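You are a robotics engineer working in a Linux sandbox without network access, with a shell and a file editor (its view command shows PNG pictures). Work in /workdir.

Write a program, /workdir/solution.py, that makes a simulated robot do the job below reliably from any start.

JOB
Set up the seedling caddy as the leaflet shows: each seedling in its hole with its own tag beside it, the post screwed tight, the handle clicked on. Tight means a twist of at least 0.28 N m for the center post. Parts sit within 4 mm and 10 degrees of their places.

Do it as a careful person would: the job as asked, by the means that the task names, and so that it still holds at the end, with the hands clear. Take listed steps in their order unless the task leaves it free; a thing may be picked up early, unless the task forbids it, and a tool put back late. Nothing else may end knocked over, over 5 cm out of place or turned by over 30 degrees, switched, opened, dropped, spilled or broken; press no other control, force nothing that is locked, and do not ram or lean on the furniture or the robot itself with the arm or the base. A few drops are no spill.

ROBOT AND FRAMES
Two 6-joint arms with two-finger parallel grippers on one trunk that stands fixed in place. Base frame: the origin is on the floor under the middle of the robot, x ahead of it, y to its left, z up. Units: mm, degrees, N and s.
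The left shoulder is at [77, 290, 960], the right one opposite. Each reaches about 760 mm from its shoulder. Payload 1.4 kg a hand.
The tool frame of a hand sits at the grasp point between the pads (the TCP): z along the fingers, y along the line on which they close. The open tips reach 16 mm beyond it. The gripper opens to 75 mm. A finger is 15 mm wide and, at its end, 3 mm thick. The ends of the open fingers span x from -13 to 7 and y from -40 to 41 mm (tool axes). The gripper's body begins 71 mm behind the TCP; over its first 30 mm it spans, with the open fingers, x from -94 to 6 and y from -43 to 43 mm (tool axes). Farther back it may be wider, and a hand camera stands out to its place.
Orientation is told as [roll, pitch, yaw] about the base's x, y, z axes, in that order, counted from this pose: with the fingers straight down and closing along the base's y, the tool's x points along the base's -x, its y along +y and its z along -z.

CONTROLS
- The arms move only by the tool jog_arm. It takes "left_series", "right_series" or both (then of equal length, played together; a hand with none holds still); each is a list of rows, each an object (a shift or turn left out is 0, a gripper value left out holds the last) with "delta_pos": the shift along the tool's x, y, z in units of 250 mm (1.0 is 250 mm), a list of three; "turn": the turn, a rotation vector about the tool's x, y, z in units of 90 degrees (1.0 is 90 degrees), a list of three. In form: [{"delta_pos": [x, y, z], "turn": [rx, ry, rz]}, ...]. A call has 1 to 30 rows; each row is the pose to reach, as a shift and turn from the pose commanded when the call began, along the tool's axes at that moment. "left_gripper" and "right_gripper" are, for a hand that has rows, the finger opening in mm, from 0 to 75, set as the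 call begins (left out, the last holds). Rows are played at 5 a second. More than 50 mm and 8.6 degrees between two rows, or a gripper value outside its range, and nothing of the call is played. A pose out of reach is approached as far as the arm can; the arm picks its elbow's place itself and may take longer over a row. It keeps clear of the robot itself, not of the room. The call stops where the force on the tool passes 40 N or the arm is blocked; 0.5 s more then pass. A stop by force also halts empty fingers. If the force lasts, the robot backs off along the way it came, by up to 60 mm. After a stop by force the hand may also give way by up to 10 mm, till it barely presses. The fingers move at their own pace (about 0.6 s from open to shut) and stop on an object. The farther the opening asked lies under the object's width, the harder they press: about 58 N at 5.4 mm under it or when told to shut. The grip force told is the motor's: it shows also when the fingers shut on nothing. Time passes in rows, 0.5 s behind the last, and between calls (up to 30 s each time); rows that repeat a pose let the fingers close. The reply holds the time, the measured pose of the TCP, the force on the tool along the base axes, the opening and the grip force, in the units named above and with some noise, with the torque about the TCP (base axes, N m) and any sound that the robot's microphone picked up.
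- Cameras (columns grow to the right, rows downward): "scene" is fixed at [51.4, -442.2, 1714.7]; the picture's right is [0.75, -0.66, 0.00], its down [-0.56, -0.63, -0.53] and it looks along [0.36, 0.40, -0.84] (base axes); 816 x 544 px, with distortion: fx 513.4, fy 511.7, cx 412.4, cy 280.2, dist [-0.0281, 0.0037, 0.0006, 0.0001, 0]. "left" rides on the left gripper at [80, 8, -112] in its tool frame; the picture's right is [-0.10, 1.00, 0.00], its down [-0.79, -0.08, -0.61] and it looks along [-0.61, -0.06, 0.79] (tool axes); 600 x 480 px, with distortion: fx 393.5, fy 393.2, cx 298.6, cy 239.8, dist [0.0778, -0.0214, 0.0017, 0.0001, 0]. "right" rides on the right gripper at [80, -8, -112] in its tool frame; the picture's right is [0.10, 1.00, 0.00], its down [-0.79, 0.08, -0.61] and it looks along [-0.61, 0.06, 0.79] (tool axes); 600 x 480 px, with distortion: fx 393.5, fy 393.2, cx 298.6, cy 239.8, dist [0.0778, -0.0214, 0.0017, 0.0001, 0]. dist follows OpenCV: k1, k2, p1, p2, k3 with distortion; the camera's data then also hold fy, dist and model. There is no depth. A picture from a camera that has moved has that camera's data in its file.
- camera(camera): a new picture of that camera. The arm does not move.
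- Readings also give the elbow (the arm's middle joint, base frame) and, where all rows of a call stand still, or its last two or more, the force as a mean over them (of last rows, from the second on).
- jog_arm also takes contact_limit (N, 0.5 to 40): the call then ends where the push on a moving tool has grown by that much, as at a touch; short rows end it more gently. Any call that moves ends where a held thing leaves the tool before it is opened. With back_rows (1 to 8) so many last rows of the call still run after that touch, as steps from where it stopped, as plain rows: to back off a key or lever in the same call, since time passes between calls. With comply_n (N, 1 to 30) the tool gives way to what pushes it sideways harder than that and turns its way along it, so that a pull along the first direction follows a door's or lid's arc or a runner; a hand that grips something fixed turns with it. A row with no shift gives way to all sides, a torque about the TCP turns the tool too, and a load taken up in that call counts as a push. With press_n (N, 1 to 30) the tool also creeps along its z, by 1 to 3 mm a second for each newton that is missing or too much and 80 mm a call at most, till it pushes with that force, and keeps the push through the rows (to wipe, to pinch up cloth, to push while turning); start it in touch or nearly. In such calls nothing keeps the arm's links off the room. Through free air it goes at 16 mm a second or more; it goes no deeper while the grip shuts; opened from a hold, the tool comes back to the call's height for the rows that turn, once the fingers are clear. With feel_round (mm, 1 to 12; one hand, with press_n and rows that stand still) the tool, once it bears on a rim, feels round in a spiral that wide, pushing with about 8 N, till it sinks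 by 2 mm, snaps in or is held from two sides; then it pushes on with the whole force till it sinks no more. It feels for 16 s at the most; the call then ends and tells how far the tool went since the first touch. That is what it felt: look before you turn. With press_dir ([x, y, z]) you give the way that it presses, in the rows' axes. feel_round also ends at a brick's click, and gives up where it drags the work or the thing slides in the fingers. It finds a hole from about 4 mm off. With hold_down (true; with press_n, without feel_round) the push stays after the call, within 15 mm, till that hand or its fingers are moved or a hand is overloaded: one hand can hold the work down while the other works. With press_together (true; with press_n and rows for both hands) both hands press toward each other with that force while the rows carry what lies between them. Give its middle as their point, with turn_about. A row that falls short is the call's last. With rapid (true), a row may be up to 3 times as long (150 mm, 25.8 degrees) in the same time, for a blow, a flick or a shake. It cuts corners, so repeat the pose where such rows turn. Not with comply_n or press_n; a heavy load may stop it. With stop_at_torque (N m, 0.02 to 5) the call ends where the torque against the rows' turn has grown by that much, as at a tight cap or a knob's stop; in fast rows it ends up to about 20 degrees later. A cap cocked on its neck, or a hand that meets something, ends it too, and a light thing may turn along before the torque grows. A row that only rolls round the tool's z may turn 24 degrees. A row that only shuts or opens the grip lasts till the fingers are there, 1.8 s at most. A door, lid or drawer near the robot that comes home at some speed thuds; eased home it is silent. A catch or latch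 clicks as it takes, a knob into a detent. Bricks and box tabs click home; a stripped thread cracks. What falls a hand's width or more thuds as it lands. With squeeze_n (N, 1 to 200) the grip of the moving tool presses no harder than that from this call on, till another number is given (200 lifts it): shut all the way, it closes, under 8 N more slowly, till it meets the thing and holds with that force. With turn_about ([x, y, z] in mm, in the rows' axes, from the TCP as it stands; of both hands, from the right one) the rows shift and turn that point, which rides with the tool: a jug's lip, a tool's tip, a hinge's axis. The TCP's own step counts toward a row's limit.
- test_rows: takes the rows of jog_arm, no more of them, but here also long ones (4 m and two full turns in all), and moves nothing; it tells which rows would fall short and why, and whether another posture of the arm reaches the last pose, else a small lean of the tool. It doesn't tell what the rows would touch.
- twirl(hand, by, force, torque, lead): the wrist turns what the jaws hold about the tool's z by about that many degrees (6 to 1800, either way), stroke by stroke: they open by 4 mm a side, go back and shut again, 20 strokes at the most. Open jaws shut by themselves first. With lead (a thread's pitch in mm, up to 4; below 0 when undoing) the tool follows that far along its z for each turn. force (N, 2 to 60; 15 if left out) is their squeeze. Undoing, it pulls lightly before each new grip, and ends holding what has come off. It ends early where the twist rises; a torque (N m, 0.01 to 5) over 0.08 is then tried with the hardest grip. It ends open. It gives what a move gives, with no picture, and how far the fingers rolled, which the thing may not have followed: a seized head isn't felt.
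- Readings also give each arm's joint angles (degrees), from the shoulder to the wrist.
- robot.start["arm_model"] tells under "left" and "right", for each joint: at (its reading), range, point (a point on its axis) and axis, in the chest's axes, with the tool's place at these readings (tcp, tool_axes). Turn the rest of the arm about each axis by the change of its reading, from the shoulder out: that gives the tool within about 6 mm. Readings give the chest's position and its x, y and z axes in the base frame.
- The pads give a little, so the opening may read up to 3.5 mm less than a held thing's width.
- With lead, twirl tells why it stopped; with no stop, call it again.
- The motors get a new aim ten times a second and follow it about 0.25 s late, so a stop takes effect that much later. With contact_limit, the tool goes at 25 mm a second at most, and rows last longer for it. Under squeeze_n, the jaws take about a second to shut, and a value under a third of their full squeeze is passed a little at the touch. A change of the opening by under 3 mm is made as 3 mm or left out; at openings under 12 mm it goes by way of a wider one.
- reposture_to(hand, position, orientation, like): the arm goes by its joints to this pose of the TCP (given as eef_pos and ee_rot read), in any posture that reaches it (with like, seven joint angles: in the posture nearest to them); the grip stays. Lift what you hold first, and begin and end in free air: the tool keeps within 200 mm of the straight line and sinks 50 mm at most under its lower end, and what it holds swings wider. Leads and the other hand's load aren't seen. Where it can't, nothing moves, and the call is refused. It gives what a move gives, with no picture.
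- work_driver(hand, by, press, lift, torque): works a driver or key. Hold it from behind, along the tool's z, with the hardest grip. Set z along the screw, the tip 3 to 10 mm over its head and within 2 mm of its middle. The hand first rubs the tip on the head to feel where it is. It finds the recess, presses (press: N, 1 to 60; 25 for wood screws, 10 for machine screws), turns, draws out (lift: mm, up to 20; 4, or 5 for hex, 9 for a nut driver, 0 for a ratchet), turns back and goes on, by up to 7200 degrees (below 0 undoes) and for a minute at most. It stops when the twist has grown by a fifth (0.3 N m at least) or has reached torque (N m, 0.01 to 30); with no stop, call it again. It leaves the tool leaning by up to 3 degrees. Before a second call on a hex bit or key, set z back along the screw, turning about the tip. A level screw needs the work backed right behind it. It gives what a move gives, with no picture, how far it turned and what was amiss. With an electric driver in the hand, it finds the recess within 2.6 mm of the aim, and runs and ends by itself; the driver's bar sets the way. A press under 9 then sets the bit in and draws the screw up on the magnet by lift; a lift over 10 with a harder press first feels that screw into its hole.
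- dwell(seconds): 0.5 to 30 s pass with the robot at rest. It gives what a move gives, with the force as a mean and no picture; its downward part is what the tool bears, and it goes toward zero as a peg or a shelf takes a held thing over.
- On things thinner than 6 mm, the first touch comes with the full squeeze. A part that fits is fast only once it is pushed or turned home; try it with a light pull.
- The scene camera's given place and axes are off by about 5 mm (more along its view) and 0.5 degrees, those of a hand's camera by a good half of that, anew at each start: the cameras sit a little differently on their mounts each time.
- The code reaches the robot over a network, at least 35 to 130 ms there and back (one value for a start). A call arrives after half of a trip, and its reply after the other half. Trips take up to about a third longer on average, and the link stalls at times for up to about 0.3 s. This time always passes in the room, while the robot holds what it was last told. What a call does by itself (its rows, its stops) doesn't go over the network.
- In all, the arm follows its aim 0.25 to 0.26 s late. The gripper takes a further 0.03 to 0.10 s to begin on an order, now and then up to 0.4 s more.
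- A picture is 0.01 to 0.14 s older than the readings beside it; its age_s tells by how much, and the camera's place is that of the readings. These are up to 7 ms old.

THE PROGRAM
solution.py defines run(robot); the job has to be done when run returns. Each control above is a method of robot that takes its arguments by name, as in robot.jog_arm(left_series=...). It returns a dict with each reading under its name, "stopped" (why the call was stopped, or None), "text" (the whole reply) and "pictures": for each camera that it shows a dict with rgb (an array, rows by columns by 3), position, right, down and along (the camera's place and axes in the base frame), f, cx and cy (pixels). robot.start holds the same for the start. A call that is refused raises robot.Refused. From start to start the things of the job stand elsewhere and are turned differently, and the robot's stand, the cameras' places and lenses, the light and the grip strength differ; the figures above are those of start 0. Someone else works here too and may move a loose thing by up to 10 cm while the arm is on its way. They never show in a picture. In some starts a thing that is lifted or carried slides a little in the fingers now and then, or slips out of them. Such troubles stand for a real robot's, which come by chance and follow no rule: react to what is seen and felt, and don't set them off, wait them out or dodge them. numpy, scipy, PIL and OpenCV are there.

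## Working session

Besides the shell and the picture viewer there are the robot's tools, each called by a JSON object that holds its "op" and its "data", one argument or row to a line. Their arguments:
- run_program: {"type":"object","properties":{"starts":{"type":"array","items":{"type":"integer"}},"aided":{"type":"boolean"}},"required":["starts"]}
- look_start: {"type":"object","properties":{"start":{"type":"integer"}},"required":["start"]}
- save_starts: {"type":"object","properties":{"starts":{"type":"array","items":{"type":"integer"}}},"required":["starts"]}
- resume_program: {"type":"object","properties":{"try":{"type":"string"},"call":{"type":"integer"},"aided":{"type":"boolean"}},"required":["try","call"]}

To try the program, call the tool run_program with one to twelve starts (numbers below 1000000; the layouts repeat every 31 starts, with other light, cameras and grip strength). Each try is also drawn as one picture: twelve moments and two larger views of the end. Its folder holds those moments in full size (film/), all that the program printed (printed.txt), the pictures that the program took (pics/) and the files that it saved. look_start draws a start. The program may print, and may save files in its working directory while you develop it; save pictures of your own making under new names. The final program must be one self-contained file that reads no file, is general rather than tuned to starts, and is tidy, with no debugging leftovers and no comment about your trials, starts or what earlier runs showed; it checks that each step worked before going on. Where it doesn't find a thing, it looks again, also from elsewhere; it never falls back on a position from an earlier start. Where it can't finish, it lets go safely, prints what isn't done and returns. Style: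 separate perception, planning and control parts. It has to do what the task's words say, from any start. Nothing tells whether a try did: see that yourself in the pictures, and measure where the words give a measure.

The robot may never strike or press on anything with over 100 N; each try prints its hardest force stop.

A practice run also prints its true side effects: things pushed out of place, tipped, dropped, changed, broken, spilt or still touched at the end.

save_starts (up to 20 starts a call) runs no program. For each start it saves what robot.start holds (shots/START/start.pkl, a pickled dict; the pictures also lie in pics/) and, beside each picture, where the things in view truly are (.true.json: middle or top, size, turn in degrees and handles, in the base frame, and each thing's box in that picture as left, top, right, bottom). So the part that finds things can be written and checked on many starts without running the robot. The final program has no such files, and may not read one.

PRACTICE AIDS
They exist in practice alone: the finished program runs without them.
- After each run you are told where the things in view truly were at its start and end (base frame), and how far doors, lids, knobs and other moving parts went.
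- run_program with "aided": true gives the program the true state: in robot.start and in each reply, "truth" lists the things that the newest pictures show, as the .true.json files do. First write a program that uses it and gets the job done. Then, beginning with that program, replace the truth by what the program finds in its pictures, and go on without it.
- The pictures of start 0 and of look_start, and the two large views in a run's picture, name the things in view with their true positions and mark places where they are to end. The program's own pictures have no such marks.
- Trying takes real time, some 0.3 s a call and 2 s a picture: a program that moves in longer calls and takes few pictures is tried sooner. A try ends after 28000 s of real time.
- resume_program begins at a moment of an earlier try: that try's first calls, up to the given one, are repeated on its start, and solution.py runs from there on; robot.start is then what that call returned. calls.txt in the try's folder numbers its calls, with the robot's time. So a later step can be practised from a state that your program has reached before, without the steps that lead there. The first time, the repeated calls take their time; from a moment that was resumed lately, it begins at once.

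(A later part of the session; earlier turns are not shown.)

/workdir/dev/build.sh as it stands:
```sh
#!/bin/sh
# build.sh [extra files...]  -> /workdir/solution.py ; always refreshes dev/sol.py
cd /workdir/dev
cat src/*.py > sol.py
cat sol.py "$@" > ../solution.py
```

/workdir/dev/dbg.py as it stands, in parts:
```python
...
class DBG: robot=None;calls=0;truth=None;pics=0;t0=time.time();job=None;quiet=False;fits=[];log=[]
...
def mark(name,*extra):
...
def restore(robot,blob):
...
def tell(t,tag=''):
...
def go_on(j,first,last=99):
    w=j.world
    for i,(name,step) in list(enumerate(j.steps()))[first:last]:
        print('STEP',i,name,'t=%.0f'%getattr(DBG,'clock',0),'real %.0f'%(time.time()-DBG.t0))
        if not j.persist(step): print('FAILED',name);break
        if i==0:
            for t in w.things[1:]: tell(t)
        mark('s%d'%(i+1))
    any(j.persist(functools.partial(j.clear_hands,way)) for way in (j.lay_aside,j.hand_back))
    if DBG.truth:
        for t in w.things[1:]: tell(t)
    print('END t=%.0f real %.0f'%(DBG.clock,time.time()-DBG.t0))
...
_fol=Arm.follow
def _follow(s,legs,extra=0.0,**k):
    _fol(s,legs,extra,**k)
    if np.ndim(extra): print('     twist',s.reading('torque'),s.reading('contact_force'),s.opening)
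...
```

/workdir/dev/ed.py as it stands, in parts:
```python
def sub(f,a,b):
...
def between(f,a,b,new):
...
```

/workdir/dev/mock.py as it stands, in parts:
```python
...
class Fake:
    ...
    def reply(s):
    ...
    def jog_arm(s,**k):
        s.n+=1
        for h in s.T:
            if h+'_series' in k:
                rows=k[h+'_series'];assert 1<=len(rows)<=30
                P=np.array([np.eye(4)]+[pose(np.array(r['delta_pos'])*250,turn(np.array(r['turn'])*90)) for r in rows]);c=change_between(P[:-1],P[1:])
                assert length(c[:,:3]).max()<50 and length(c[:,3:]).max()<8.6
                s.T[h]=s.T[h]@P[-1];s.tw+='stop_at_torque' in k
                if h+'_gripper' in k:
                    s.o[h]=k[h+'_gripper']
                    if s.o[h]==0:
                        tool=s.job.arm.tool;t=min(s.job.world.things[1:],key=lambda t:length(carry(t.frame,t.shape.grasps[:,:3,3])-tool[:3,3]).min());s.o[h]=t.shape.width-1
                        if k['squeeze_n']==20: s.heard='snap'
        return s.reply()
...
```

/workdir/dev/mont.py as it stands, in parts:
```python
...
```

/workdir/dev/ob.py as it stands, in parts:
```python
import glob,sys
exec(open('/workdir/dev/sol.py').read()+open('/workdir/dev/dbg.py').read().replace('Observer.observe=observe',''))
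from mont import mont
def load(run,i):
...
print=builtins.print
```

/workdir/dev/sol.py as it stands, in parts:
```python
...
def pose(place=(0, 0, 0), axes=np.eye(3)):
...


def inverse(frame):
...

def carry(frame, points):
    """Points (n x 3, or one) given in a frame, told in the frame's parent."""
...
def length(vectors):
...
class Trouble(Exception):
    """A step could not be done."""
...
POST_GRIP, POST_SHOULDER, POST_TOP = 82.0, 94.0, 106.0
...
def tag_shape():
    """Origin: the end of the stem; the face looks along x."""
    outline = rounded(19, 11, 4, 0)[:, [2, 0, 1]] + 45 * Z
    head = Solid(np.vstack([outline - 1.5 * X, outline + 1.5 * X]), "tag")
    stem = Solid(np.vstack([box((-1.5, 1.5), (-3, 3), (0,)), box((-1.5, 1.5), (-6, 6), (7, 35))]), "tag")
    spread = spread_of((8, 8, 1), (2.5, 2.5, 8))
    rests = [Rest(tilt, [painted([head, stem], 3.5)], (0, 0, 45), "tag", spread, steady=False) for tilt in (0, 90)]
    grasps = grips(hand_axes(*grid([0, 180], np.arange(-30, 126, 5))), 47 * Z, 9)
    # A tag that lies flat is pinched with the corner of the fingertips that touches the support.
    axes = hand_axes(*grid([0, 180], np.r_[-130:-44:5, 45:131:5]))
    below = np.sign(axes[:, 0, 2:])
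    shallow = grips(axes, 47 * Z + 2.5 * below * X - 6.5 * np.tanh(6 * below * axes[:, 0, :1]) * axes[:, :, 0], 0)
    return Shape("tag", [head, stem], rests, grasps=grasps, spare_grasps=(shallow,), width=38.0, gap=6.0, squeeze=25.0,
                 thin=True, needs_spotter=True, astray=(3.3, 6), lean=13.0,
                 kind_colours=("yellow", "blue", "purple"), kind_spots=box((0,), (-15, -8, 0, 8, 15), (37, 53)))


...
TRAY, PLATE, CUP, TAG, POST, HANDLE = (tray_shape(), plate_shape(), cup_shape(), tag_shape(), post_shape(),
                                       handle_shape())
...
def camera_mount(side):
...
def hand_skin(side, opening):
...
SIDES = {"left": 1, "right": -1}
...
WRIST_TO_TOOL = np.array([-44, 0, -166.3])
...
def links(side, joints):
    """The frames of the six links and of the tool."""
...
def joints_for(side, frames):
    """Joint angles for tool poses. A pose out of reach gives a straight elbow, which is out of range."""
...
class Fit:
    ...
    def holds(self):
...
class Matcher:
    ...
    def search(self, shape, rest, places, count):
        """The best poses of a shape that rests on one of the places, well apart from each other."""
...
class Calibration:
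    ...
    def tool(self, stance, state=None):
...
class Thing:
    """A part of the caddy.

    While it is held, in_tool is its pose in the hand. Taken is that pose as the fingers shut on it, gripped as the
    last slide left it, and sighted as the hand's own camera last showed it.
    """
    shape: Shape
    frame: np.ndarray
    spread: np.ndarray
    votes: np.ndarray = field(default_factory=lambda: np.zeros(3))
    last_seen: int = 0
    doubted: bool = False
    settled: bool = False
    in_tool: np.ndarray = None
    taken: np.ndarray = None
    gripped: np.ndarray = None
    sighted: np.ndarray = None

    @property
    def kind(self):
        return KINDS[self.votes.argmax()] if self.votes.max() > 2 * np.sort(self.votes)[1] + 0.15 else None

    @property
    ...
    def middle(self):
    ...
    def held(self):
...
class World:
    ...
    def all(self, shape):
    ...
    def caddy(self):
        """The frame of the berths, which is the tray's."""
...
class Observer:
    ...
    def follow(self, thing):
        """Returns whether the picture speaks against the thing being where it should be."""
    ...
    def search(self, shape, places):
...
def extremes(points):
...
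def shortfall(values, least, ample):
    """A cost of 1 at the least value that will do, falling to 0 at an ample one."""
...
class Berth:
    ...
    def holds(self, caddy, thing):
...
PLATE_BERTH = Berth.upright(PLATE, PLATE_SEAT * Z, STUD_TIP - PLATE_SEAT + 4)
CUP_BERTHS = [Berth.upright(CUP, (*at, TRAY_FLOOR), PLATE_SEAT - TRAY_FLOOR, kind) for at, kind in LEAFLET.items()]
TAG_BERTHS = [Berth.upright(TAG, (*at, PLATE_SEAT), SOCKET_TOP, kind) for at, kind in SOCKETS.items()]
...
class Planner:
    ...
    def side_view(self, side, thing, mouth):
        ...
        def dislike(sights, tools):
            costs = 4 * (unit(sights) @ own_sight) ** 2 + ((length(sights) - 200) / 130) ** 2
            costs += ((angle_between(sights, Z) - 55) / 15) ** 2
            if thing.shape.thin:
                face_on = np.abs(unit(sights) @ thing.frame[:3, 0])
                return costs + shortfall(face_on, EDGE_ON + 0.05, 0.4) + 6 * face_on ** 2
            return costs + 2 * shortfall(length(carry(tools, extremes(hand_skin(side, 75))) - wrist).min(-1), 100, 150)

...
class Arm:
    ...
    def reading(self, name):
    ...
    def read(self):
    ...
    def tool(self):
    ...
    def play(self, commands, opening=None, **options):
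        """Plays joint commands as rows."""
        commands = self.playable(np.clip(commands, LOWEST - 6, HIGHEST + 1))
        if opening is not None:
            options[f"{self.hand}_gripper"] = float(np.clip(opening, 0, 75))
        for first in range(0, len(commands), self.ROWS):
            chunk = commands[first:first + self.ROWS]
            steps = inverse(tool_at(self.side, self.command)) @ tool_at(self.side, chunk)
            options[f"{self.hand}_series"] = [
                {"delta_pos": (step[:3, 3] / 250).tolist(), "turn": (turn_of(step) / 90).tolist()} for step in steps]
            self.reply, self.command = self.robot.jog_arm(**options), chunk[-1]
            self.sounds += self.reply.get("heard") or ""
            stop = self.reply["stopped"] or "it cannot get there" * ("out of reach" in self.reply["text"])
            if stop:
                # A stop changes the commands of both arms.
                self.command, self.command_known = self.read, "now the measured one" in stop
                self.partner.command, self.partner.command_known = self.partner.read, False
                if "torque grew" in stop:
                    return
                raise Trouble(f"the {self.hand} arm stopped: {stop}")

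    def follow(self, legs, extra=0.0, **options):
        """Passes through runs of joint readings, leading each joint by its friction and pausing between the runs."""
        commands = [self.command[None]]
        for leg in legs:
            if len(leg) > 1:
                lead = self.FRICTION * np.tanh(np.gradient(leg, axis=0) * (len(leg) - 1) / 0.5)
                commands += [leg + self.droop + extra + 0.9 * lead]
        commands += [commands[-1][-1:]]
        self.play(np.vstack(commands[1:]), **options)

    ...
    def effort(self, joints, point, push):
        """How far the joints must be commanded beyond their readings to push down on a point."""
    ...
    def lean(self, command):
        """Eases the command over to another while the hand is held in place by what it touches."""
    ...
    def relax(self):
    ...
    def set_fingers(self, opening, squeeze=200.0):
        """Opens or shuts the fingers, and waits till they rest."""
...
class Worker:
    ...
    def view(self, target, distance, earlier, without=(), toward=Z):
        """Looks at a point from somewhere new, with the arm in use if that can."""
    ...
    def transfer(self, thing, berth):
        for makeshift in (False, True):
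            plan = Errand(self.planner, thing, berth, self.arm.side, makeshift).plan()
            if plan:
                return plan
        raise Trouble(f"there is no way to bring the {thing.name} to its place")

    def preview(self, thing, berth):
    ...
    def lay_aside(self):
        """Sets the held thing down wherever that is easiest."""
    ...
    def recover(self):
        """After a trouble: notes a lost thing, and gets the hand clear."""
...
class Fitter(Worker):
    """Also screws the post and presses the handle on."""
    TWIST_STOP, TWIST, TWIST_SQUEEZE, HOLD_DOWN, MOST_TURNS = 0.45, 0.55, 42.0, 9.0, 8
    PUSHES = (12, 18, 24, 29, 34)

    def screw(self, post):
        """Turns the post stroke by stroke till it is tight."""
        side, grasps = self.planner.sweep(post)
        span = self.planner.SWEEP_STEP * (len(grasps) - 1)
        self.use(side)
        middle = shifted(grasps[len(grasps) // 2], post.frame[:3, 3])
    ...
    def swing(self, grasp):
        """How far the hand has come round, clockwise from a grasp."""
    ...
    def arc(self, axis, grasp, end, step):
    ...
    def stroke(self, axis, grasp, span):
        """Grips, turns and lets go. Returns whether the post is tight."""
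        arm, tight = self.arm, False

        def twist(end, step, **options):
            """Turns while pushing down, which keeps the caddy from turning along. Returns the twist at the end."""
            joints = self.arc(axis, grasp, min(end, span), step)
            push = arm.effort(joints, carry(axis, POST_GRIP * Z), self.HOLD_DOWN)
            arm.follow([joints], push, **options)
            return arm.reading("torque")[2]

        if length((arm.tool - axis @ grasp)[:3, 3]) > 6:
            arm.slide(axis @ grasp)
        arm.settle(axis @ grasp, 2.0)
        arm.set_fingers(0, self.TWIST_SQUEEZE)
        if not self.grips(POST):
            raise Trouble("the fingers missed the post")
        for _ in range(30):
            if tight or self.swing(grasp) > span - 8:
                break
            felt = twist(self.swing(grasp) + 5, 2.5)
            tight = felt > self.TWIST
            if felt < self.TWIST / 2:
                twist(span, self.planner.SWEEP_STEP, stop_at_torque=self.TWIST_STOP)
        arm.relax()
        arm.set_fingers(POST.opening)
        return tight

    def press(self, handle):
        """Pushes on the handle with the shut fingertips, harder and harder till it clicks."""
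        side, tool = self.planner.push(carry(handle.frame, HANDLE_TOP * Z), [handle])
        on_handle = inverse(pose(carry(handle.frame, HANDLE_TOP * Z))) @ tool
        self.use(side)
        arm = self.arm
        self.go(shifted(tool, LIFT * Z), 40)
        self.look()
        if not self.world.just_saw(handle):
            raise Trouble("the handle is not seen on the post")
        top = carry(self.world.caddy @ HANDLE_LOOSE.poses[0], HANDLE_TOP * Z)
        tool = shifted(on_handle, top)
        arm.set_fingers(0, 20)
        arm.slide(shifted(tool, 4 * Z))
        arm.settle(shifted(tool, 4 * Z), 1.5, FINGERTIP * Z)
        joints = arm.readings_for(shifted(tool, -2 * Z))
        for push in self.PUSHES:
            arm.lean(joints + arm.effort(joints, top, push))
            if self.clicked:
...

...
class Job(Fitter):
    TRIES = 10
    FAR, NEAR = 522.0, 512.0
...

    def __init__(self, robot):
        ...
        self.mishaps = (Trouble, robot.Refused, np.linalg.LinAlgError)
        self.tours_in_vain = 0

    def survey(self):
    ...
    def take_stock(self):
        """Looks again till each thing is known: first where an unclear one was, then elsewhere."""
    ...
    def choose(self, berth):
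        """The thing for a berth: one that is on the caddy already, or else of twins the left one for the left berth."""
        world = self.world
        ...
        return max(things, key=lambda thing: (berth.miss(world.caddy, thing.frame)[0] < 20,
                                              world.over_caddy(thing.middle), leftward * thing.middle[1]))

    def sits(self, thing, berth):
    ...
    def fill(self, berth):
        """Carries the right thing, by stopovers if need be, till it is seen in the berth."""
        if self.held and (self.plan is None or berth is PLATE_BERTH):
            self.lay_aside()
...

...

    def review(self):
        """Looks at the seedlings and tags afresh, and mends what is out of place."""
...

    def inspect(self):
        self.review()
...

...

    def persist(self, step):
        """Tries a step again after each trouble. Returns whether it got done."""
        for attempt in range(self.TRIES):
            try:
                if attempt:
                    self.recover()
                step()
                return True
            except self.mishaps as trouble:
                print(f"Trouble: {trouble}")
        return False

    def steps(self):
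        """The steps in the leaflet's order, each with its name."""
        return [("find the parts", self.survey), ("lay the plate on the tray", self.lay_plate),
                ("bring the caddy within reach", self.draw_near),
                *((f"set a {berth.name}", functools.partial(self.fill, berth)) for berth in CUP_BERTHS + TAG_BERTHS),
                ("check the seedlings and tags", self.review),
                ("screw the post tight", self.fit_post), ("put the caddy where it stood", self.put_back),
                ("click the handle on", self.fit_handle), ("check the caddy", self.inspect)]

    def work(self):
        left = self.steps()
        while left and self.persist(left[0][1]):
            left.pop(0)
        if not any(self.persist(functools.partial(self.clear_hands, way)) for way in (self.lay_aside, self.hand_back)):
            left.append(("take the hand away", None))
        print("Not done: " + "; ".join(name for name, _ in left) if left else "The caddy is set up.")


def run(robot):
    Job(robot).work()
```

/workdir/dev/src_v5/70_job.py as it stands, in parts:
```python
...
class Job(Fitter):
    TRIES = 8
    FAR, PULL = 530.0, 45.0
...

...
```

```bash
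cd /workdir/dev && cat src/30_kinematics.py; grep -n "def arm_solids" -A16 src/*.py; cat ed.py
```

```text
# ---------------------------------------------------------------------------------------------------
# Kinematics: six joints an arm; side is 1 for the left arm and -1 for the right
# ---------------------------------------------------------------------------------------------------

SIDES = {"left": 1, "right": -1}
LOWEST = np.array([-148, -88, 26, -88, 2, -118.0])
HIGHEST = np.array([173, 118, 175, 88, 178, 118.0])
UPPER_ARM, FOREARM, WRIST_DROP = 264.0, np.array([245.0, 0, 60.0]), 74.0
WRIST_TO_TOOL = np.array([-44, 0, -166.3])


def shoulder(side):
    return np.array([60.0, 300.0 * side, 960.0])


def links(side, joints):
    """The frames of the six links and of the tool."""
    q = np.moveaxis(np.asarray(joints, float), -1, 0)
    steps = [pose(shoulder(side), rot(Z, -side * q[0])), pose(20 * X, rot(Y, q[1])),
             pose(UPPER_ARM * Z, rot(Y, q[2] - 90)), pose(FOREARM, rot(Y, q[3] - 90)),
             pose(-WRIST_DROP * Z, rot(X, side * (q[4] - 90))), pose(axes=rot(Z, side * q[5])),
             pose(WRIST_TO_TOOL, FINGERS_DOWN)]
    return list(itertools.accumulate(steps, np.matmul))


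def tool_at(side, joints):
    return links(side, joints)[-1]


def arm_solids(side, joints, tool, opening):
    """Envelopes of an arm's limbs and hand, each with its pose."""
    fingers = [padded(corners, 1.5) for solid in FINGER for corners in on_both_fingers(solid.corners, opening)]
    hand = [*fingers, *PALM, Solid(CAMERA_SKIN + camera_mount(side)[:3, 3])]
    limbs = [padded([0 * Z, end], 50) for end in (UPPER_ARM * Z, FOREARM, -WRIST_DROP * Z)]
    return [(solid, tool) for solid in hand] + list(zip(limbs, links(side, joints)[1:]))


def joints_for(side, frames):
    """Joint angles for tool poses. A pose out of reach gives a straight elbow, which is out of range."""
    wrist = carry(frames, WRIST_TO_TOOL) - shoulder(side)
    swing = heading(wrist)
    local = rot(Z, -swing) @ frames[..., :3, :3] @ FINGERS_DOWN
    pitch = np.arctan2(local[..., 0, 2], local[..., 2, 2])
    sway = np.degrees(np.arcsin(np.clip(-local[..., 1, 2], -1, 1)))
    roll = np.degrees(np.arctan2(local[..., 1, 0], local[..., 1, 1]))
    out = length(wrist[..., :2]) - 20 + WRIST_DROP * np.sin(pitch)
    up = wrist[..., 2] + WRIST_DROP * np.cos(pitch)
    span, fore = np.maximum(np.hypot(out, up), 1), length(FOREARM)
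    bend = np.arccos(np.clip((span ** 2 - UPPER_ARM ** 2 - fore ** 2) / (2 * UPPER_ARM * fore), -1, 1))
    lift = np.degrees(np.arctan2(out, up) - np.arctan2(fore * np.sin(bend), UPPER_ARM + fore * np.cos(bend)))
    elbow = np.degrees(bend + np.arctan2(FOREARM[2], FOREARM[0]))
    return np.stack([-side * swing, lift, elbow, np.degrees(pitch) + 180 - lift - elbow, 90 + side * sway,
                     side * roll], -1)


def span_of(elbow):
    """The distance from the shoulder to the forearm's end."""
    return length(UPPER_ARM * Z + rot(Y, elbow - 90) @ FOREARM)


def room_left(joints):
    """Degrees to the nearest end of a joint's range, or mm to the stretched arm if that is less."""
    in_range = np.minimum(joints - LOWEST, HIGHEST - joints).min(-1)
    return np.minimum(in_range, span_of(LOWEST[2]) - span_of(joints[..., 2]))


def joint_axes(side, joints):
    """Each joint's axis and a point on it."""
    frames = np.stack(links(side, joints)[:6], -3)
    local = np.array([-side * Z, Y, Y, Y, side * X, side * Z])
    return np.einsum("...jab,jb->...ja", frames[..., :3, :3], local), frames[..., :3, 3]


def joint_torques(side, joints, point, force, torque=np.zeros(3)):
    """The joint torques (N m) that amount to a force at a point and a torque."""
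    axes, pivots = joint_axes(side, joints)
    return np.sum(axes * (np.cross(np.asarray(point)[..., None, :] - pivots, force) / 1000 + torque), -1)
src/30_kinematics.py:32:def arm_solids(side, joints, tool, opening):
src/30_kinematics.py-33-    """Envelopes of an arm's limbs and hand, each with its pose."""
src/30_kinematics.py-34-    fingers = [padded(corners, 1.5) for solid in FINGER for corners in on_both_fingers(solid.corners, opening)]
src/30_kinematics.py-35-    hand = [*fingers, *PALM, Solid(CAMERA_SKIN + camera_mount(side)[:3, 3])]
src/30_kinematics.py-36-    limbs = [padded([0 * Z, end], 50) for end in (UPPER_ARM * Z, FOREARM, -WRIST_DROP * Z)]
src/30_kinematics.py-37-    return [(solid, tool) for solid in hand] + list(zip(limbs, links(side, joints)[1:]))
src/30_kinematics.py-38-
src/30_kinematics.py-39-
src/30_kinematics.py-40-def joints_for(side, frames):
src/30_kinematics.py-41-    """Joint angles for tool poses. A pose out of reach gives a straight elbow, which is out of range."""
src/30_kinematics.py-42-    wrist = carry(frames, WRIST_TO_TOOL) - shoulder(side)
src/30_kinematics.py-43-    swing = heading(wrist)
src/30_kinematics.py-44-    local = rot(Z, -swing) @ frames[..., :3, :3] @ FINGERS_DOWN
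src/30_kinematics.py-45-    pitch = np.arctan2(local[..., 0, 2], local[..., 2, 2])
src/30_kinematics.py-46-    sway = np.degrees(np.arcsin(np.clip(-local[..., 1, 2], -1, 1)))
src/30_kinematics.py-47-    roll = np.degrees(np.arctan2(local[..., 1, 0], local[..., 1, 1]))
src/30_kinematics.py-48-    out = length(wrist[..., :2]) - 20 + WRIST_DROP * np.sin(pitch)
def sub(f,a,b):
    import glob
    f=glob.glob('/workdir/dev/src/%s*'%f)[0]
    s=open(f).read();assert s.count(a)==1,(f,a,s.count(a));open(f,'w').write(s.replace(a,b))
def between(f,a,b,new):
    import glob
    f=glob.glob('/workdir/dev/src/%s*'%f)[0]
    s=open(f).read();assert s.count(a)==1,(f,a,s.count(a));i=s.index(a);j=s.index(b,i+1) if b else len(s);open(f,'w').write(s[:i]+new+s[j:])
```

```bash
cd /workdir/dev && cat > t71.py <<'E'
from ob import *
import re,os
def segs(side,q):
    L=links(side,q);P=[L[i][:3,3] for i in (1,2,3,4)];T=L[-1]
    S={'up':(P[0],P[1]),'fore':(P[1],P[2]),'drop':(P[2],P[3]),'hand':(P[3],carry(T,(-44,0,-71))),'fing':(carry(T,(-44,0,-71)),T[:3,3]),'cam':(carry(T,(0,0,-120)),carry(T,(80,0,-112)))}
    return {k:np.linspace(a,b,25) for k,(a,b) in S.items()}
for d in sorted(glob.glob('/workdir/runs/048_*')+glob.glob('/workdir/runs/039_*')):
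    lines=open(d+'/log.txt').read().split('\n');last=None;done=set()
    for l in lines:
        m=re.match(r' pic (\d+)',l)
        if m: last=int(m[1])
        m=re.match(r'\s+spotted (post|handle)',l)
        if m and m[1] not in done:
            done.add(m[1])
            try: w,pic,st=load(os.path.basename(d),last)
            except Exception as e: continue
            b=w.bystander;A=segs(b.side,b.read);B=segs(st.side,st.read)
            r=sorted((length(A[a][:,None]-B[c]).min(),a,c) for a in A for c in B)
            wrist=carry(w.calibration.tool(b),WRIST_TO_TOOL)
            g=length(carry(w.calibration.tool(st),extremes(hand_skin(st.side,75)))-wrist).min()
            print(os.path.basename(d),m[1],last,'g %.0f'%g,' '.join('%s-%s:%.0f'%(a,c,x) for x,a,c in r[:3]),'SHORT' if 'SHORT' in '\n'.join(lines) else '')
E
python3 t71.py
```

```text
039_start156 post 113 g 135 drop-fing:165 hand-fing:165 fore-fing:177 SHORT
039_start156 handle 133 g 113 hand-fing:117 fing-fing:117 cam-fing:146 SHORT
039_start157 post 121 g 113 hand-fing:153 drop-fing:157 fing-fing:162 SHORT
039_start157 handle 153 g 141 fing-fing:137 hand-fing:137 drop-fing:188 SHORT
039_start159 post 111 g 154 fing-fing:114 hand-fing:140 fing-hand:144 
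039_start159 handle 130 g 154 fing-fing:91 hand-fing:107 cam-fing:162 
039_start162 post 113 g 140 fing-fing:121 hand-fing:138 fing-hand:146 
039_start162 handle 136 g 111 hand-fing:110 fing-fing:111 cam-fing:130 
039_start164 post 104 g 194 fing-fing:80 fing-hand:114 cam-fing:145 
039_start164 handle 124 g 140 fing-fing:141 hand-fing:141 drop-fing:178 
039_start165 post 118 g 110 fing-fing:126 hand-fing:126 hand-hand:138 
039_start165 handle 142 g 159 fing-fing:93 hand-fing:121 fing-hand:160 
039_start167 post 118 g 134 fing-fing:108 hand-fing:126 fing-hand:136 
039_start167 handle 142 g 199 cam-fing:121 fing-fing:149 cam-hand:170 
039_start169 post 106 g 108 drop-fing:136 hand-fing:136 drop-hand:149 SHORT
039_start169 handle 126 g 196 cam-fing:124 fing-fing:139 cam-hand:146 SHORT
039_start172 post 107 g 107 cam-fing:160 drop-fing:163 hand-fing:163 SHORT
039_start172 handle 129 g 185 cam-fing:110 fing-fing:124 hand-fing:162 SHORT
039_start179 post 125 g 128 fing-fing:120 hand-fing:137 fing-hand:138 
039_start179 handle 147 g 185 cam-fing:111 fing-fing:149 cam-hand:166 
039_start183 post 104 g 173 fing-fing:61 fing-hand:105 cam-fing:111 
039_start183 handle 125 g 137 fing-fing:87 hand-fing:106 cam-fing:152 
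048_start217 post 118 g 136 drop-fing:163 hand-fing:163 fore-fing:170 
048_start217 handle 139 g 167 cam-fing:115 fing-fing:125 hand-fing:156 
048_start219 post 116 g 117 hand-fing:153 drop-fing:158 cam-fing:162 SHORT
048_start219 handle 146 g 156 fing-fing:148 hand-fing:148 drop-fing:200 SHORT
048_start220 post 104 g 153 fing-fing:68 cam-fing:80 cam-hand:80 
048_start220 handle 131 g 167 fing-fing:142 hand-fing:143 cam-fing:200 
048_start222 post 124 g 205 fing-fing:69 cam-fing:126 cam-hand:126 
048_start222 handle 144 g 157 fing-fing:96 hand-fing:119 fing-hand:163 
048_start224 post 118 g 156 fing-fing:132 hand-fing:149 fing-hand:159 
048_start224 handle 141 g 156 fing-fing:146 hand-fing:146 drop-fing:189 
048_start229 post 108 g 153 fing-fing:114 hand-fing:134 fing-hand:147 
048_start229 handle 131 g 172 fing-fing:102 cam-fing:115 cam-hand:152 
048_start231 post 117 g 124 drop-fing:159 hand-fing:159 drop-hand:173 SHORT
048_start231 handle 135 g 199 cam-fing:115 fing-fing:149 cam-hand:152 SHORT
048_start241 post 141 g 147 fing-fing:126 hand-fing:147 fing-hand:150 
048_start241 handle 164 g 183 cam-fing:113 fing-fing:155 cam-hand:172 
048_start242 post 127 g 182 fing-fing:66 cam-fing:103 cam-hand:103 
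048_start242 handle 151 g 172 fing-fing:142 hand-fing:143 cam-fing:198 
048_start244 post 122 g 166 fing-fing:118 hand-fing:139 fing-hand:142 
048_start244 handle 159 g 148 fing-fing:143 hand-fing:143 drop-fing:190 
048_start246 post 101 g 136 drop-fing:162 hand-fing:162 fore-fing:173 
048_start246 handle 121 g 166 fing-fing:142 hand-fing:142 cam-fing:199 
```

```bash
cd /workdir/dev && cat > t72.py <<'E'
import glob,re,os
for d in sorted(glob.glob('/workdir/runs/048_*')+glob.glob('/workdir/runs/039_*')+glob.glob('/workdir/runs/037_*')+glob.glob('/workdir/runs/041_*')):
    s=open(d+'/log.txt').read()
    if 'stroke True' not in s: continue
    L=[l for l in s[:s.index('stroke True')].split('\n') if 'twist' in l or 'torque grew' in l or 'stroke' in l][-7:]
    o=[]
    for l in L:
        m=re.search(r'twist \[.*?, .*?, (.*?)\] \[.*?, .*?, (.*?)\]',l)
        o.append('%s/%s'%(m[1],m[2]) if m else 'STOP'+re.search(r'row (\d+)',l)[1] if 'grew' in l else '|')
    m=re.findall(r'plate seen .* true \[(.*?)\] yaw (\S+)',s)
    print(os.path.basename(d),' '.join(o),'  plate',m[-1][0],(float(m[-1][1]))%180-90)
E
python3 t72.py
```

```text
041_start193 0.42/6.8 0.43/7.2 0.44/7.6 0.43/8.2 0.38/6.8 0.39/7.8 0.68/8.8   plate -18.   6.  33. -1.0
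041_start215 0.05/9.9 0.02/9.0 | 0.04/5.7 0.3/4.8 | 0.75/6.9   plate  2.  3. 33. -1.0
048_start217 0.07/8.9 0.02/8.4 | 0.08/10.4 0.4/12.2 | 0.56/9.6   plate  0.  0. 33. 0.0
048_start219 0.11/10.7 0.08/8.4 | 0.06/11.1 0.64/7.7 | 0.66/7.4   plate -19.  -2.  33. -2.0
048_start220 0.05/8.0 0.06/7.6 | 0.08/5.2 0.8/9.4 | 0.6/6.3   plate  2.  2. 33. 0.0
048_start222 0.1/7.2 0.11/4.1 | 0.06/5.7 0.89/6.3 | 0.77/7.9   plate -1.  8. 33. -13.0
048_start224 0.4/6.7 0.33/7.7 0.4/7.7 0.55/8.6 0.46/7.7 0.55/7.6 0.64/6.9   plate -19.   7.  33. 0.0
048_start229 0.45/7.5 0.33/8.1 0.42/8.1 0.39/8.2 0.47/7.6 0.54/8.0 0.7/7.8   plate -17.  -3.  33. -5.0
048_start231 0.04/8.0 0.05/8.5 | 0.06/6.3 STOP24 -0.07/-0.2 0.61/6.6   plate -1.  2. 33. 2.0
048_start241 0.06/10.4 -0.05/11.8 | 0.11/10.8 0.63/9.1 | 0.6/10.0   plate -20.  -3.  33. -2.0
048_start242 0.11/7.8 0.04/8.0 | 0.02/8.6 0.79/8.9 | 0.66/9.4   plate  0.  0. 33. -1.0
048_start244 0.12/7.8 | 0.15/10.5 0.61/7.9 | 0.53/9.3 0.58/9.2   plate -1.  1. 33. -1.0
048_start246 0.02/9.9 0.03/8.5 | 0.09/7.7 0.65/7.1 | 0.66/8.4   plate  1.  2. 33. 0.0
```

```bash
cd /workdir/dev && cat > p10.py <<'E'
from ed import *
# screwing in short pieces
between('60','        arm, tight = self.arm, False\n','        if length((arm.tool - axis @ grasp)','        arm, twist = self.arm, self.TWIST\n')
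between('60','        for _ in range(30):\n            if tight or','    def press(self','''        for _ in range(30):
            if twist > self.TWIST or self.swing(grasp) > span - 8:
                break
            # Short turns, with a push down, keep the caddy from turning along once the post is tight.
            by, step = (5, 2.5) if twist > self.TWIST / 2 else (18, 5)
            joints = self.arc(axis, grasp, min(self.swing(grasp) + by, span), step)
            arm.follow([joints], arm.effort(joints, carry(axis, POST_GRIP * Z), self.HOLD_DOWN))
            twist = arm.reading("torque")[2]
        arm.relax()
        arm.set_fingers(POST.opening)
        return twist > self.TWIST

''')
sub('60','TWIST_STOP, TWIST, TWIST_SQUEEZE, HOLD_DOWN, MOST_TURNS = 0.45, 0.55,','TWIST, TWIST_SQUEEZE, HOLD_DOWN, MOST_TURNS = 0.55,')
sub('60','''                if "torque grew" in stop:
                    return
''','')
sub('60','''def follow(self, legs, extra=0.0, **options):''','''def follow(self, legs, extra=0.0):''')
sub('60','''self.play(np.vstack(commands[1:]), **options)''','''self.play(np.vstack(commands[1:]))''')
# hemmed-in things
sub('47','''    settled: bool = False
''','''    settled: bool = False
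    snags: int = 0
''')
sub('47','''    """A part of the caddy.

''','''    """A part of the caddy. Snags counts how often no way was found to carry it.

''')
sub('60','''                return plan
        raise Trouble(f"there is no way''','''                return plan
        thing.snags, thing.doubted = thing.snags + 1, not thing.held
        raise Trouble(f"there is no way''')
sub('70','''        """The thing for a berth: one that is on the caddy already, or else of twins the left one for the left berth."""''',
'''        """The thing for a berth. Of twins: one that is there already, the freer one, the left one for the left berth."""''')
sub('70','''< 20,
                                              world.over''','''< 20, -thing.snags,
                                              world.over''')
sub('70','if self.held and (self.plan is None or berth is PLATE_BERTH):','if self.held and (self.plan is None or berth is PLATE_BERTH or self.held.name != berth.name):')
sub('70','TRIES = 10','TRIES = 8')
sub('70','        self.tours_in_vain = 0\n','        self.troubled, self.tours_in_vain = False, 0\n')
between('70','    def review(self):','    def inspect(self):','''    def look_over(self):
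        """Looks at the seedlings and tags afresh: at all together, then at each tag, which a jolt can make lean."""
        world, earlier = self.world, []
        for thing in world.all(CUP) + world.all(TAG):
            thing.doubted, thing.settled = True, False
        for slant in self.SLANTS[:3]:
            self.view(carry(world.caddy, 60 * Z), 300, earlier, world.things, slant)
        self.take_stock()
        for tag in sorted(world.all(TAG), key=lambda tag: tag.middle[1]):
            self.view(tag.middle, 200, [], [tag], self.SLANTS[0])

    def review(self):
        """Mends what is out of place, till a look over the caddy finds nothing to mend."""
        if self.held:
            self.lay_aside()
        for _ in range(3):
            self.look_over()
            last_taken = self.taken_by
            things = {berth: self.fill(berth) for berth in CUP_BERTHS + TAG_BERTHS}
            if self.taken_by is last_taken and all(berth.holds(self.world.caddy, things[berth]) for berth in things):
                return
        raise Trouble("the seedlings and tags do not stay in their places")

''')
between('70','    def persist(self, step):','def run(robot)','''    def persist(self, step):
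        """Tries a step again after each trouble. Returns whether it got done."""
        for _ in range(self.TRIES):
            try:
                if self.troubled:
                    self.recover()
                self.troubled = False
                step()
                return True
            except self.mishaps as trouble:
                self.troubled = True
                print(f"Trouble: {trouble}")
        return False

    def stages(self):
        """The stages in the leaflet's order. Each is a list of named steps, whose order is free."""
        seedlings, tags = ([(f"set a {berth.name}", functools.partial(self.fill, berth)) for berth in berths]
                           for berths in (CUP_BERTHS, TAG_BERTHS))
        return [[("find the parts", self.survey)], [("lay the plate on the tray", self.lay_plate)],
                [("bring the caddy within reach", self.draw_near)], seedlings, tags,
                [("check the seedlings and tags", self.review)], [("screw the post tight", self.fit_post)],
                [("put the caddy where it stood", self.put_back)], [("click the handle on", self.fit_handle)],
                [("check the caddy", self.inspect)]]

    def work(self):
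        """Works till a stage fails. A step gets a second turn, since a later one may take away what is in its way."""
        left = []
        for steps in self.stages():
            for _ in range(0 if left else 2):
                steps = [(name, step) for name, step in steps if not self.persist(step)]
            left += [name for name, _ in steps]
        if not any(self.persist(functools.partial(self.clear_hands, way)) for way in (self.lay_aside, self.hand_back)):
            left.append("take the hand away")
        print("Not done: " + "; ".join(left) if left else "The caddy is set up.")


''')
sub('20','lean=13.0','lean=9.5')
sub('50','''return costs + 2 * shortfall(length(carry(tools, extremes(hand_skin(side, 75))) - wrist).min(-1), 100, 150)''',
'''return costs + 6 * shortfall(length(carry(tools, extremes(hand_skin(side, 75))) - wrist).min(-1), 100, 165)''')
E
PYTHONPATH=. python3 p10.py && ./build.sh && awk 'length>120' sol.py
python3 - <<'E'
s=open('/workdir/dev/mock.py').read()
s=s.replace("s.tw+='stop_at_torque' in k","s.tw+=k.get('squeeze_n')==42")
open('/workdir/dev/mock.py','w').write(s)
s=open('/workdir/dev/dbg.py').read()
a=s.index("    for i,(name,step) in list(enumerate(j.steps()))");b=s.index("    any(j.persist(")
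s=s[:a]+'''    if not hasattr(j,'troubled'): j.troubled=False
    n=0;failed=False
    for st in j.stages():
        st=[(n+k,*x) for k,x in enumerate(st)];n+=len(st);st=[x for x in st if first<=x[0]<last]
        for _ in range(0 if failed else 2):
            rest=[]
            for i,name,step in st:
                print('STEP',i,name,'t=%.0f'%getattr(DBG,'clock',0),'real %.0f'%(time.time()-DBG.t0))
                if not j.persist(step): print('FAILED',name);rest.append((i,name,step));continue
                if i==0:
                    for t in w.things[1:]: tell(t)
                mark('s%d'%(i+1))
            st=rest
        failed=failed or bool(st)
'''+s[b:]
s=s.replace('''def _follow(s,legs,extra=0.0,**k):
    _fol(s,legs,extra,**k)''','''def _follow(s,legs,extra=0.0):
    _fol(s,legs,extra)''')
open('/workdir/dev/dbg.py','w').write(s)
E
sed -n '/def stroke/,/def press/p' src/60_control.py; (for k in 0 2 7 10 6 16; do python3 mock.py $k & done; wait)
```

```text
        """The thing for a berth. Of twins: one that is there already, the freer one, the left one for the left berth."""
    def stroke(self, axis, grasp, span):
        """Grips, turns and lets go. Returns whether the post is tight."""
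        arm, twist = self.arm, self.TWIST
        if length((arm.tool - axis @ grasp)[:3, 3]) > 6:
            arm.slide(axis @ grasp)
        arm.settle(axis @ grasp, 2.0)
        arm.set_fingers(0, self.TWIST_SQUEEZE)
        if not self.grips(POST):
            raise Trouble("the fingers missed the post")
        for _ in range(30):
            if twist > self.TWIST or self.swing(grasp) > span - 8:
                break
            # Short turns, with a push down, keep the caddy from turning along once the post is tight.
            by, step = (5, 2.5) if twist > self.TWIST / 2 else (18, 5)
            joints = self.arc(axis, grasp, min(self.swing(grasp) + by, span), step)
            arm.follow([joints], arm.effort(joints, carry(axis, POST_GRIP * Z), self.HOLD_DOWN))
            twist = arm.reading("torque")[2]
        arm.relax()
        arm.set_fingers(POST.opening)
        return twist > self.TWIST

    def press(self, handle):
0 339 31s (324,-120,30) (294,120,30) (385,-119,37) (385,119,37) (324,-119,30) (324,119,30) (294,120,30) (354,-89,29) (264,-104,30) The caddy is set up.
2 366 32s (324,-119,30) (294,120,30) (385,-119,37) (385,119,37) (324,-119,30) (324,119,30) (294,120,30) (412,-89,14) (382,-104,14) The caddy is set up.
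6 339 32s (324,-120,30) (324,119,30) (355,-119,37) (294,-119,30) (294,-120,30) (294,-120,30) (293,-59,22) (295,-89,37) (262,-74,15) The caddy is set up.
16 318 34s (294,119,30) (354,119,29) (355,119,37) (355,119,37) (324,119,30) (295,119,30) (324,-89,30) (294,-90,30) The caddy is set up.
10 367 36s (355,-119,37) (295,119,30) (325,-119,37) (295,119,30) (324,-119,30) (294,-120,30) (324,119,30) (295,119,30) (323,-74,22) (263,-74,23) The caddy is set up.
7 376 38s (294,120,30) (294,120,30) (385,-119,37) (385,119,37) (355,119,37) (324,120,30) (294,120,30) (295,-134,37) (352,-104,15) The caddy is set up.
```

```bash
cd /workdir/dev && python3 - <<'E'
import sys;sys.path.insert(0,'.')
from ed import *
sub('60','thing.snags, thing.doubted = thing.snags + 1, not thing.held\n','thing.snags, thing.doubted = thing.snags + 1, thing.doubted or not thing.held\n')
sub('70','Of twins: one that is there already, the freer one, the left one for the left berth.','Of twins: the one that is there, the freer one, the left one for the left berth.')
E
cat > mres.sh <<'E'
#!/bin/sh
# mres.sh RUN_START:STEP[:LAST] ...   one solution.py that resumes any of these marks (chosen by the left hand's reading)
cd /workdir/dev
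python3 - "$@" <<'P' > /tmp/blob.py
import sys,glob,zlib,base64,re
print('BLOBS=[')
for a in sys.argv[1:]:
    r,s,*l=a.split(':');d=glob.glob('/workdir/runs/%s*'%r)[0]
    print((int(s),int(l[0]) if l else 99,base64.b64encode(zlib.compress(open(d+'/mark_s%s.pkl'%s,'rb').read())).decode()),',')
    print(d,re.findall(r'MARK s%s call (\d+)'%s,open(d+'/log.txt').read()),file=sys.stderr)
print(''']
def run(robot):
    def gap(b):
        j,=restore(robot,b[2]);return sum(length(np.array(a.reading('eef_pos'))-robot.start[a.hand+'_eef_pos']) for a in j.arms.values())
    b=min(BLOBS,key=gap) if 'left_eef_pos' in robot.start else min(BLOBS,key=lambda b:min(length(Arm.read.fget(a)-joints_for(a.side,pose(p['position'],np.column_stack([p[n] for n in ('right','down','along')]))@inverse(camera_mount(a.side)))) for h,p in robot.start['pictures'].items() for a in [restore(robot,b[2])[0].arms[SIDES[h]]]))
    j,=restore(robot,b[2]);DBG.clock=j.arm.reply['clock']
    for t in j.world.things: t.__dict__.setdefault('snags',0)
    go_on(j,b[0],b[1])
''')
P
./build.sh dbg.py /tmp/blob.py
E
chmod +x mres.sh; ./mres.sh 048_start231:19 048_start226:5:9 048_start222:16; awk 'length>120' sol.py; cat e2.py | head
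```

```text
def run(robot):
    j,=restore(robot,BLOB);w=j.world
    t=w.one(HANDLE)
    _lean=Arm.lean
    n=[0]
    def lean(s,c):
        _lean(s,c);print('        open',s.opening,s.read-s.command)
        v,st=s.take_picture();n[0]+=1
        cv2.imwrite('push_%d.jpg'%n[0],cv2.resize(np.clip(v.rgb[120:340,200:420,::-1]*1.5,0,255),None,fx=2,fy=2))
    Arm.lean=lean
/workdir/runs/048_start231 ['608']
/workdir/runs/048_start226 ['114']
/workdir/runs/048_start222 ['469']
```

{"op": "resume_program", "data": {
  "try": "048_start226",
  "call": 114,
  "aided": true
}}

```text
start 226: the program ran to its end; ended at 429 s after 89 calls; force stops 0; side effects: none; picture: runs/049_start226/film.png
truly, at the start (base frame, mm): cup plate middle [544.0, 365.0, 764.0], turned -90.0 degrees; collard seedling middle [599.0, -111.0, 794.0], turned -100.0 degrees; collard tag middle [409.0, -280.0, 778.0], turned -90.0 degrees; kohlrabi seedling middle [519.0, -91.0, 794.0], turned -47.0 degrees; kohlrabi tag middle [359.0, -280.0, 778.0], turned -90.0 degrees; mustard seedling middle [613.0, -199.0, 795.0], turned -36.0 degrees; mustard tag middle [359.0, -110.0, 778.0], turned -90.0 degrees; mustard seedling middle [515.0, -260.0, 795.0], turned -79.0 degrees; mustard tag middle [409.0, -195.0, 778.0], turned -90.0 degrees; collard seedling middle [529.0, -181.0, 794.0], turned 7.0 degrees; collard tag middle [409.0, -110.0, 778.0], turned -90.0 degrees; kohlrabi seedling middle [599.0, -346.0, 794.0], turned -23.0 degrees; kohlrabi tag middle [359.0, -195.0, 778.0], turned -90.0 degrees; center post middle [306.0, 360.0, 752.0], turned 162.0 degrees; carry handle middle [355.0, 432.0, 761.0], turned -136.0 degrees; caddy board middle [494.0, 80.0,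 754.0], turned -90.0 degrees
truly, at the end (base frame, mm): cup plate middle [514.0, 80.0, 783.0], turned -90.0 degrees; collard seedling middle [472.0, 158.0, 798.0], turned -60.0 degrees; collard tag middle [409.0, -280.0, 778.0], turned -90.0 degrees; kohlrabi seedling middle [471.0, 79.0, 798.0], turned -9.0 degrees; kohlrabi tag middle [359.0, -280.0, 778.0], turned -90.0 degrees; mustard seedling middle [559.0, 159.0, 799.0], turned -54.0 degrees; mustard tag middle [359.0, -110.0, 778.0], turned -90.0 degrees; mustard seedling middle [470.0, 0.0, 799.0], turned -143.0 degrees; mustard tag middle [409.0, -195.0, 778.0], turned -90.0 degrees; collard seedling middle [558.0, 79.0, 798.0], turned 87.0 degrees; collard tag middle [409.0, -110.0, 778.0], turned -90.0 degrees; kohlrabi seedling middle [557.0, 0.0, 798.0], turned -31.0 degrees; kohlrabi tag middle [359.0, -195.0, 778.0], turned -90.0 degrees; center post middle [306.0, 360.0, 752.0], turned 162.0 degrees; carry handle middle [355.0, 432.0, 761.0], turned -136.0 degrees
```

{"op": "resume_program", "data": {
  "try": "048_start231",
  "call": 608,
  "aided": true
}}

```text
start 231: the program ran to its end; ended at 1536 s after 118 calls; force stops 0; side effects: none; picture: runs/050_start231/film.png
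truly, at the start (base frame, mm): cup plate middle [496.0, 446.0, 764.0], turned 95.0 degrees; collard seedling middle [549.0, -10.0, 794.0], turned -100.0 degrees; collard tag middle [359.0, -180.0, 778.0], turned -90.0 degrees; kohlrabi seedling middle [423.0, 9.0, 794.0], turned 77.0 degrees; kohlrabi tag middle [309.0, -180.0, 778.0], turned -90.0 degrees; mustard seedling middle [549.0, -95.0, 795.0], turned -88.0 degrees; mustard tag middle [309.0, -10.0, 778.0], turned -90.0 degrees; mustard seedling middle [453.0, -163.0, 795.0], turned 93.0 degrees; mustard tag middle [359.0, -95.0, 778.0], turned -90.0 degrees; collard seedling middle [454.0, -95.0, 794.0], turned -88.0 degrees; collard tag middle [359.0, -10.0, 778.0], turned -90.0 degrees; kohlrabi seedling middle [574.0, -169.0, 794.0], turned -143.0 degrees; kohlrabi tag middle [309.0, -95.0, 778.0], turned -90.0 degrees; center post middle [273.0, 371.0, 760.0], turned 167.0 degrees; carry handle middle [255.0, 510.0, 755.0], turned 64.0 degrees; caddy board middle [444.0, 180.0, 754.0], turned -90.0 degrees
truly, at the end (base frame, mm): cup plate middle [466.0, 181.0, 783.0], turned 92.0 degrees; collard seedling middle [421.0, 259.0, 798.0], turned -19.0 degrees; collard tag middle [550.0, 184.0, 808.0], turned -89.0 degrees; kohlrabi seedling middle [422.0, 180.0, 798.0], turned 41.0 degrees; kohlrabi tag middle [556.0, 104.0, 808.0], turned -88.0 degrees; mustard seedling middle [507.0, 262.0, 799.0], turned -95.0 degrees; mustard tag middle [547.0, 264.0, 808.0], turned -88.0 degrees; mustard tag middle [381.0, 99.0, 808.0], turned -88.0 degrees; collard seedling middle [509.0, 183.0, 798.0], turned 33.0 degrees; kohlrabi seedling middle [512.0, 101.0, 798.0], turned -83.0 degrees; center post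 middle [466.0, 181.0, 851.0], turned -173.0 degrees; carry handle middle [466.0, 181.0, 911.0], turned 92.0 degrees; dosing cup middle [654.0, -580.0, 925.0], turned -90.0 degrees; lock ring middle [654.0, -580.0, 899.0], turned -90.0 degrees; caddy board middle [448.0, 179.0, 754.0], turned -90.0 degrees; green drip tray middle [466.0, 181.0, 780.0], turned -88.0 degrees
```

{"op": "resume_program", "data": {
  "try": "048_start222",
  "call": 469,
  "aided": true
}}

```text
start 222: the program ran to its end; ended at 1556 s after 268 calls; force stops 0; side effects: none; picture: runs/051_start222/film.png
truly, at the start (base frame, mm): cup plate middle [583.0, 499.0, 763.0], turned 92.0 degrees; collard seedling middle [599.0, -60.0, 794.0], turned -100.0 degrees; collard tag middle [409.0, -230.0, 778.0], turned -90.0 degrees; kohlrabi seedling middle [497.0, -39.0, 794.0], turned -64.0 degrees; kohlrabi tag middle [359.0, -230.0, 778.0], turned -90.0 degrees; mustard seedling middle [602.0, -175.0, 795.0], turned -104.0 degrees; mustard tag middle [359.0, -60.0, 778.0], turned -90.0 degrees; mustard seedling middle [469.0, -266.0, 795.0], turned -54.0 degrees; mustard tag middle [409.0, -145.0, 778.0], turned -90.0 degrees; collard seedling middle [477.0, -147.0, 794.0], turned 95.0 degrees; collard tag middle [409.0, -60.0, 778.0], turned -90.0 degrees; kohlrabi seedling middle [581.0, -367.0, 763.0], turned -43.0 degrees; kohlrabi tag middle [359.0, -145.0, 778.0], turned -90.0 degrees; center post middle [331.0, 378.0, 759.0], turned 154.0 degrees; carry handle middle [325.0, 450.0, 761.0], turned 140.0 degrees; caddy board middle [494.0, 130.0, 754.0], turned -90.0 degrees
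truly, at the end (base frame, mm): cup plate middle [519.0, 130.0, 783.0], turned 89.0 degrees; collard seedling middle [477.0, 208.0, 798.0], turned -100.0 degrees; collard tag middle [604.0, 129.0, 808.0], turned -91.0 degrees; kohlrabi seedling middle [475.0, 130.0, 798.0], turned -2.0 degrees; kohlrabi tag middle [603.0, 48.0, 808.0], turned -90.0 degrees; mustard seedling middle [564.0, 209.0, 799.0], turned -99.0 degrees; mustard tag middle [603.0, 209.0, 808.0], turned -91.0 degrees; mustard seedling middle [475.0, 49.0, 799.0], turned 60.0 degrees; mustard tag middle [433.0, 51.0, 808.0], turned -90.0 degrees; collard seedling middle [561.0, 128.0, 798.0], turned 124.0 degrees; collard tag middle [436.0, 212.0, 808.0], turned -91.0 degrees; kohlrabi seedling middle [562.0, 48.0, 798.0], turned 7.0 degrees; kohlrabi tag middle [435.0, 132.0, 808.0], turned -91.0 degrees; center post middle [519.0, 130.0, 851.0], turned 59.0 degrees; carry handle middle [519.0, 130.0, 911.0], turned 89.0 degrees
```

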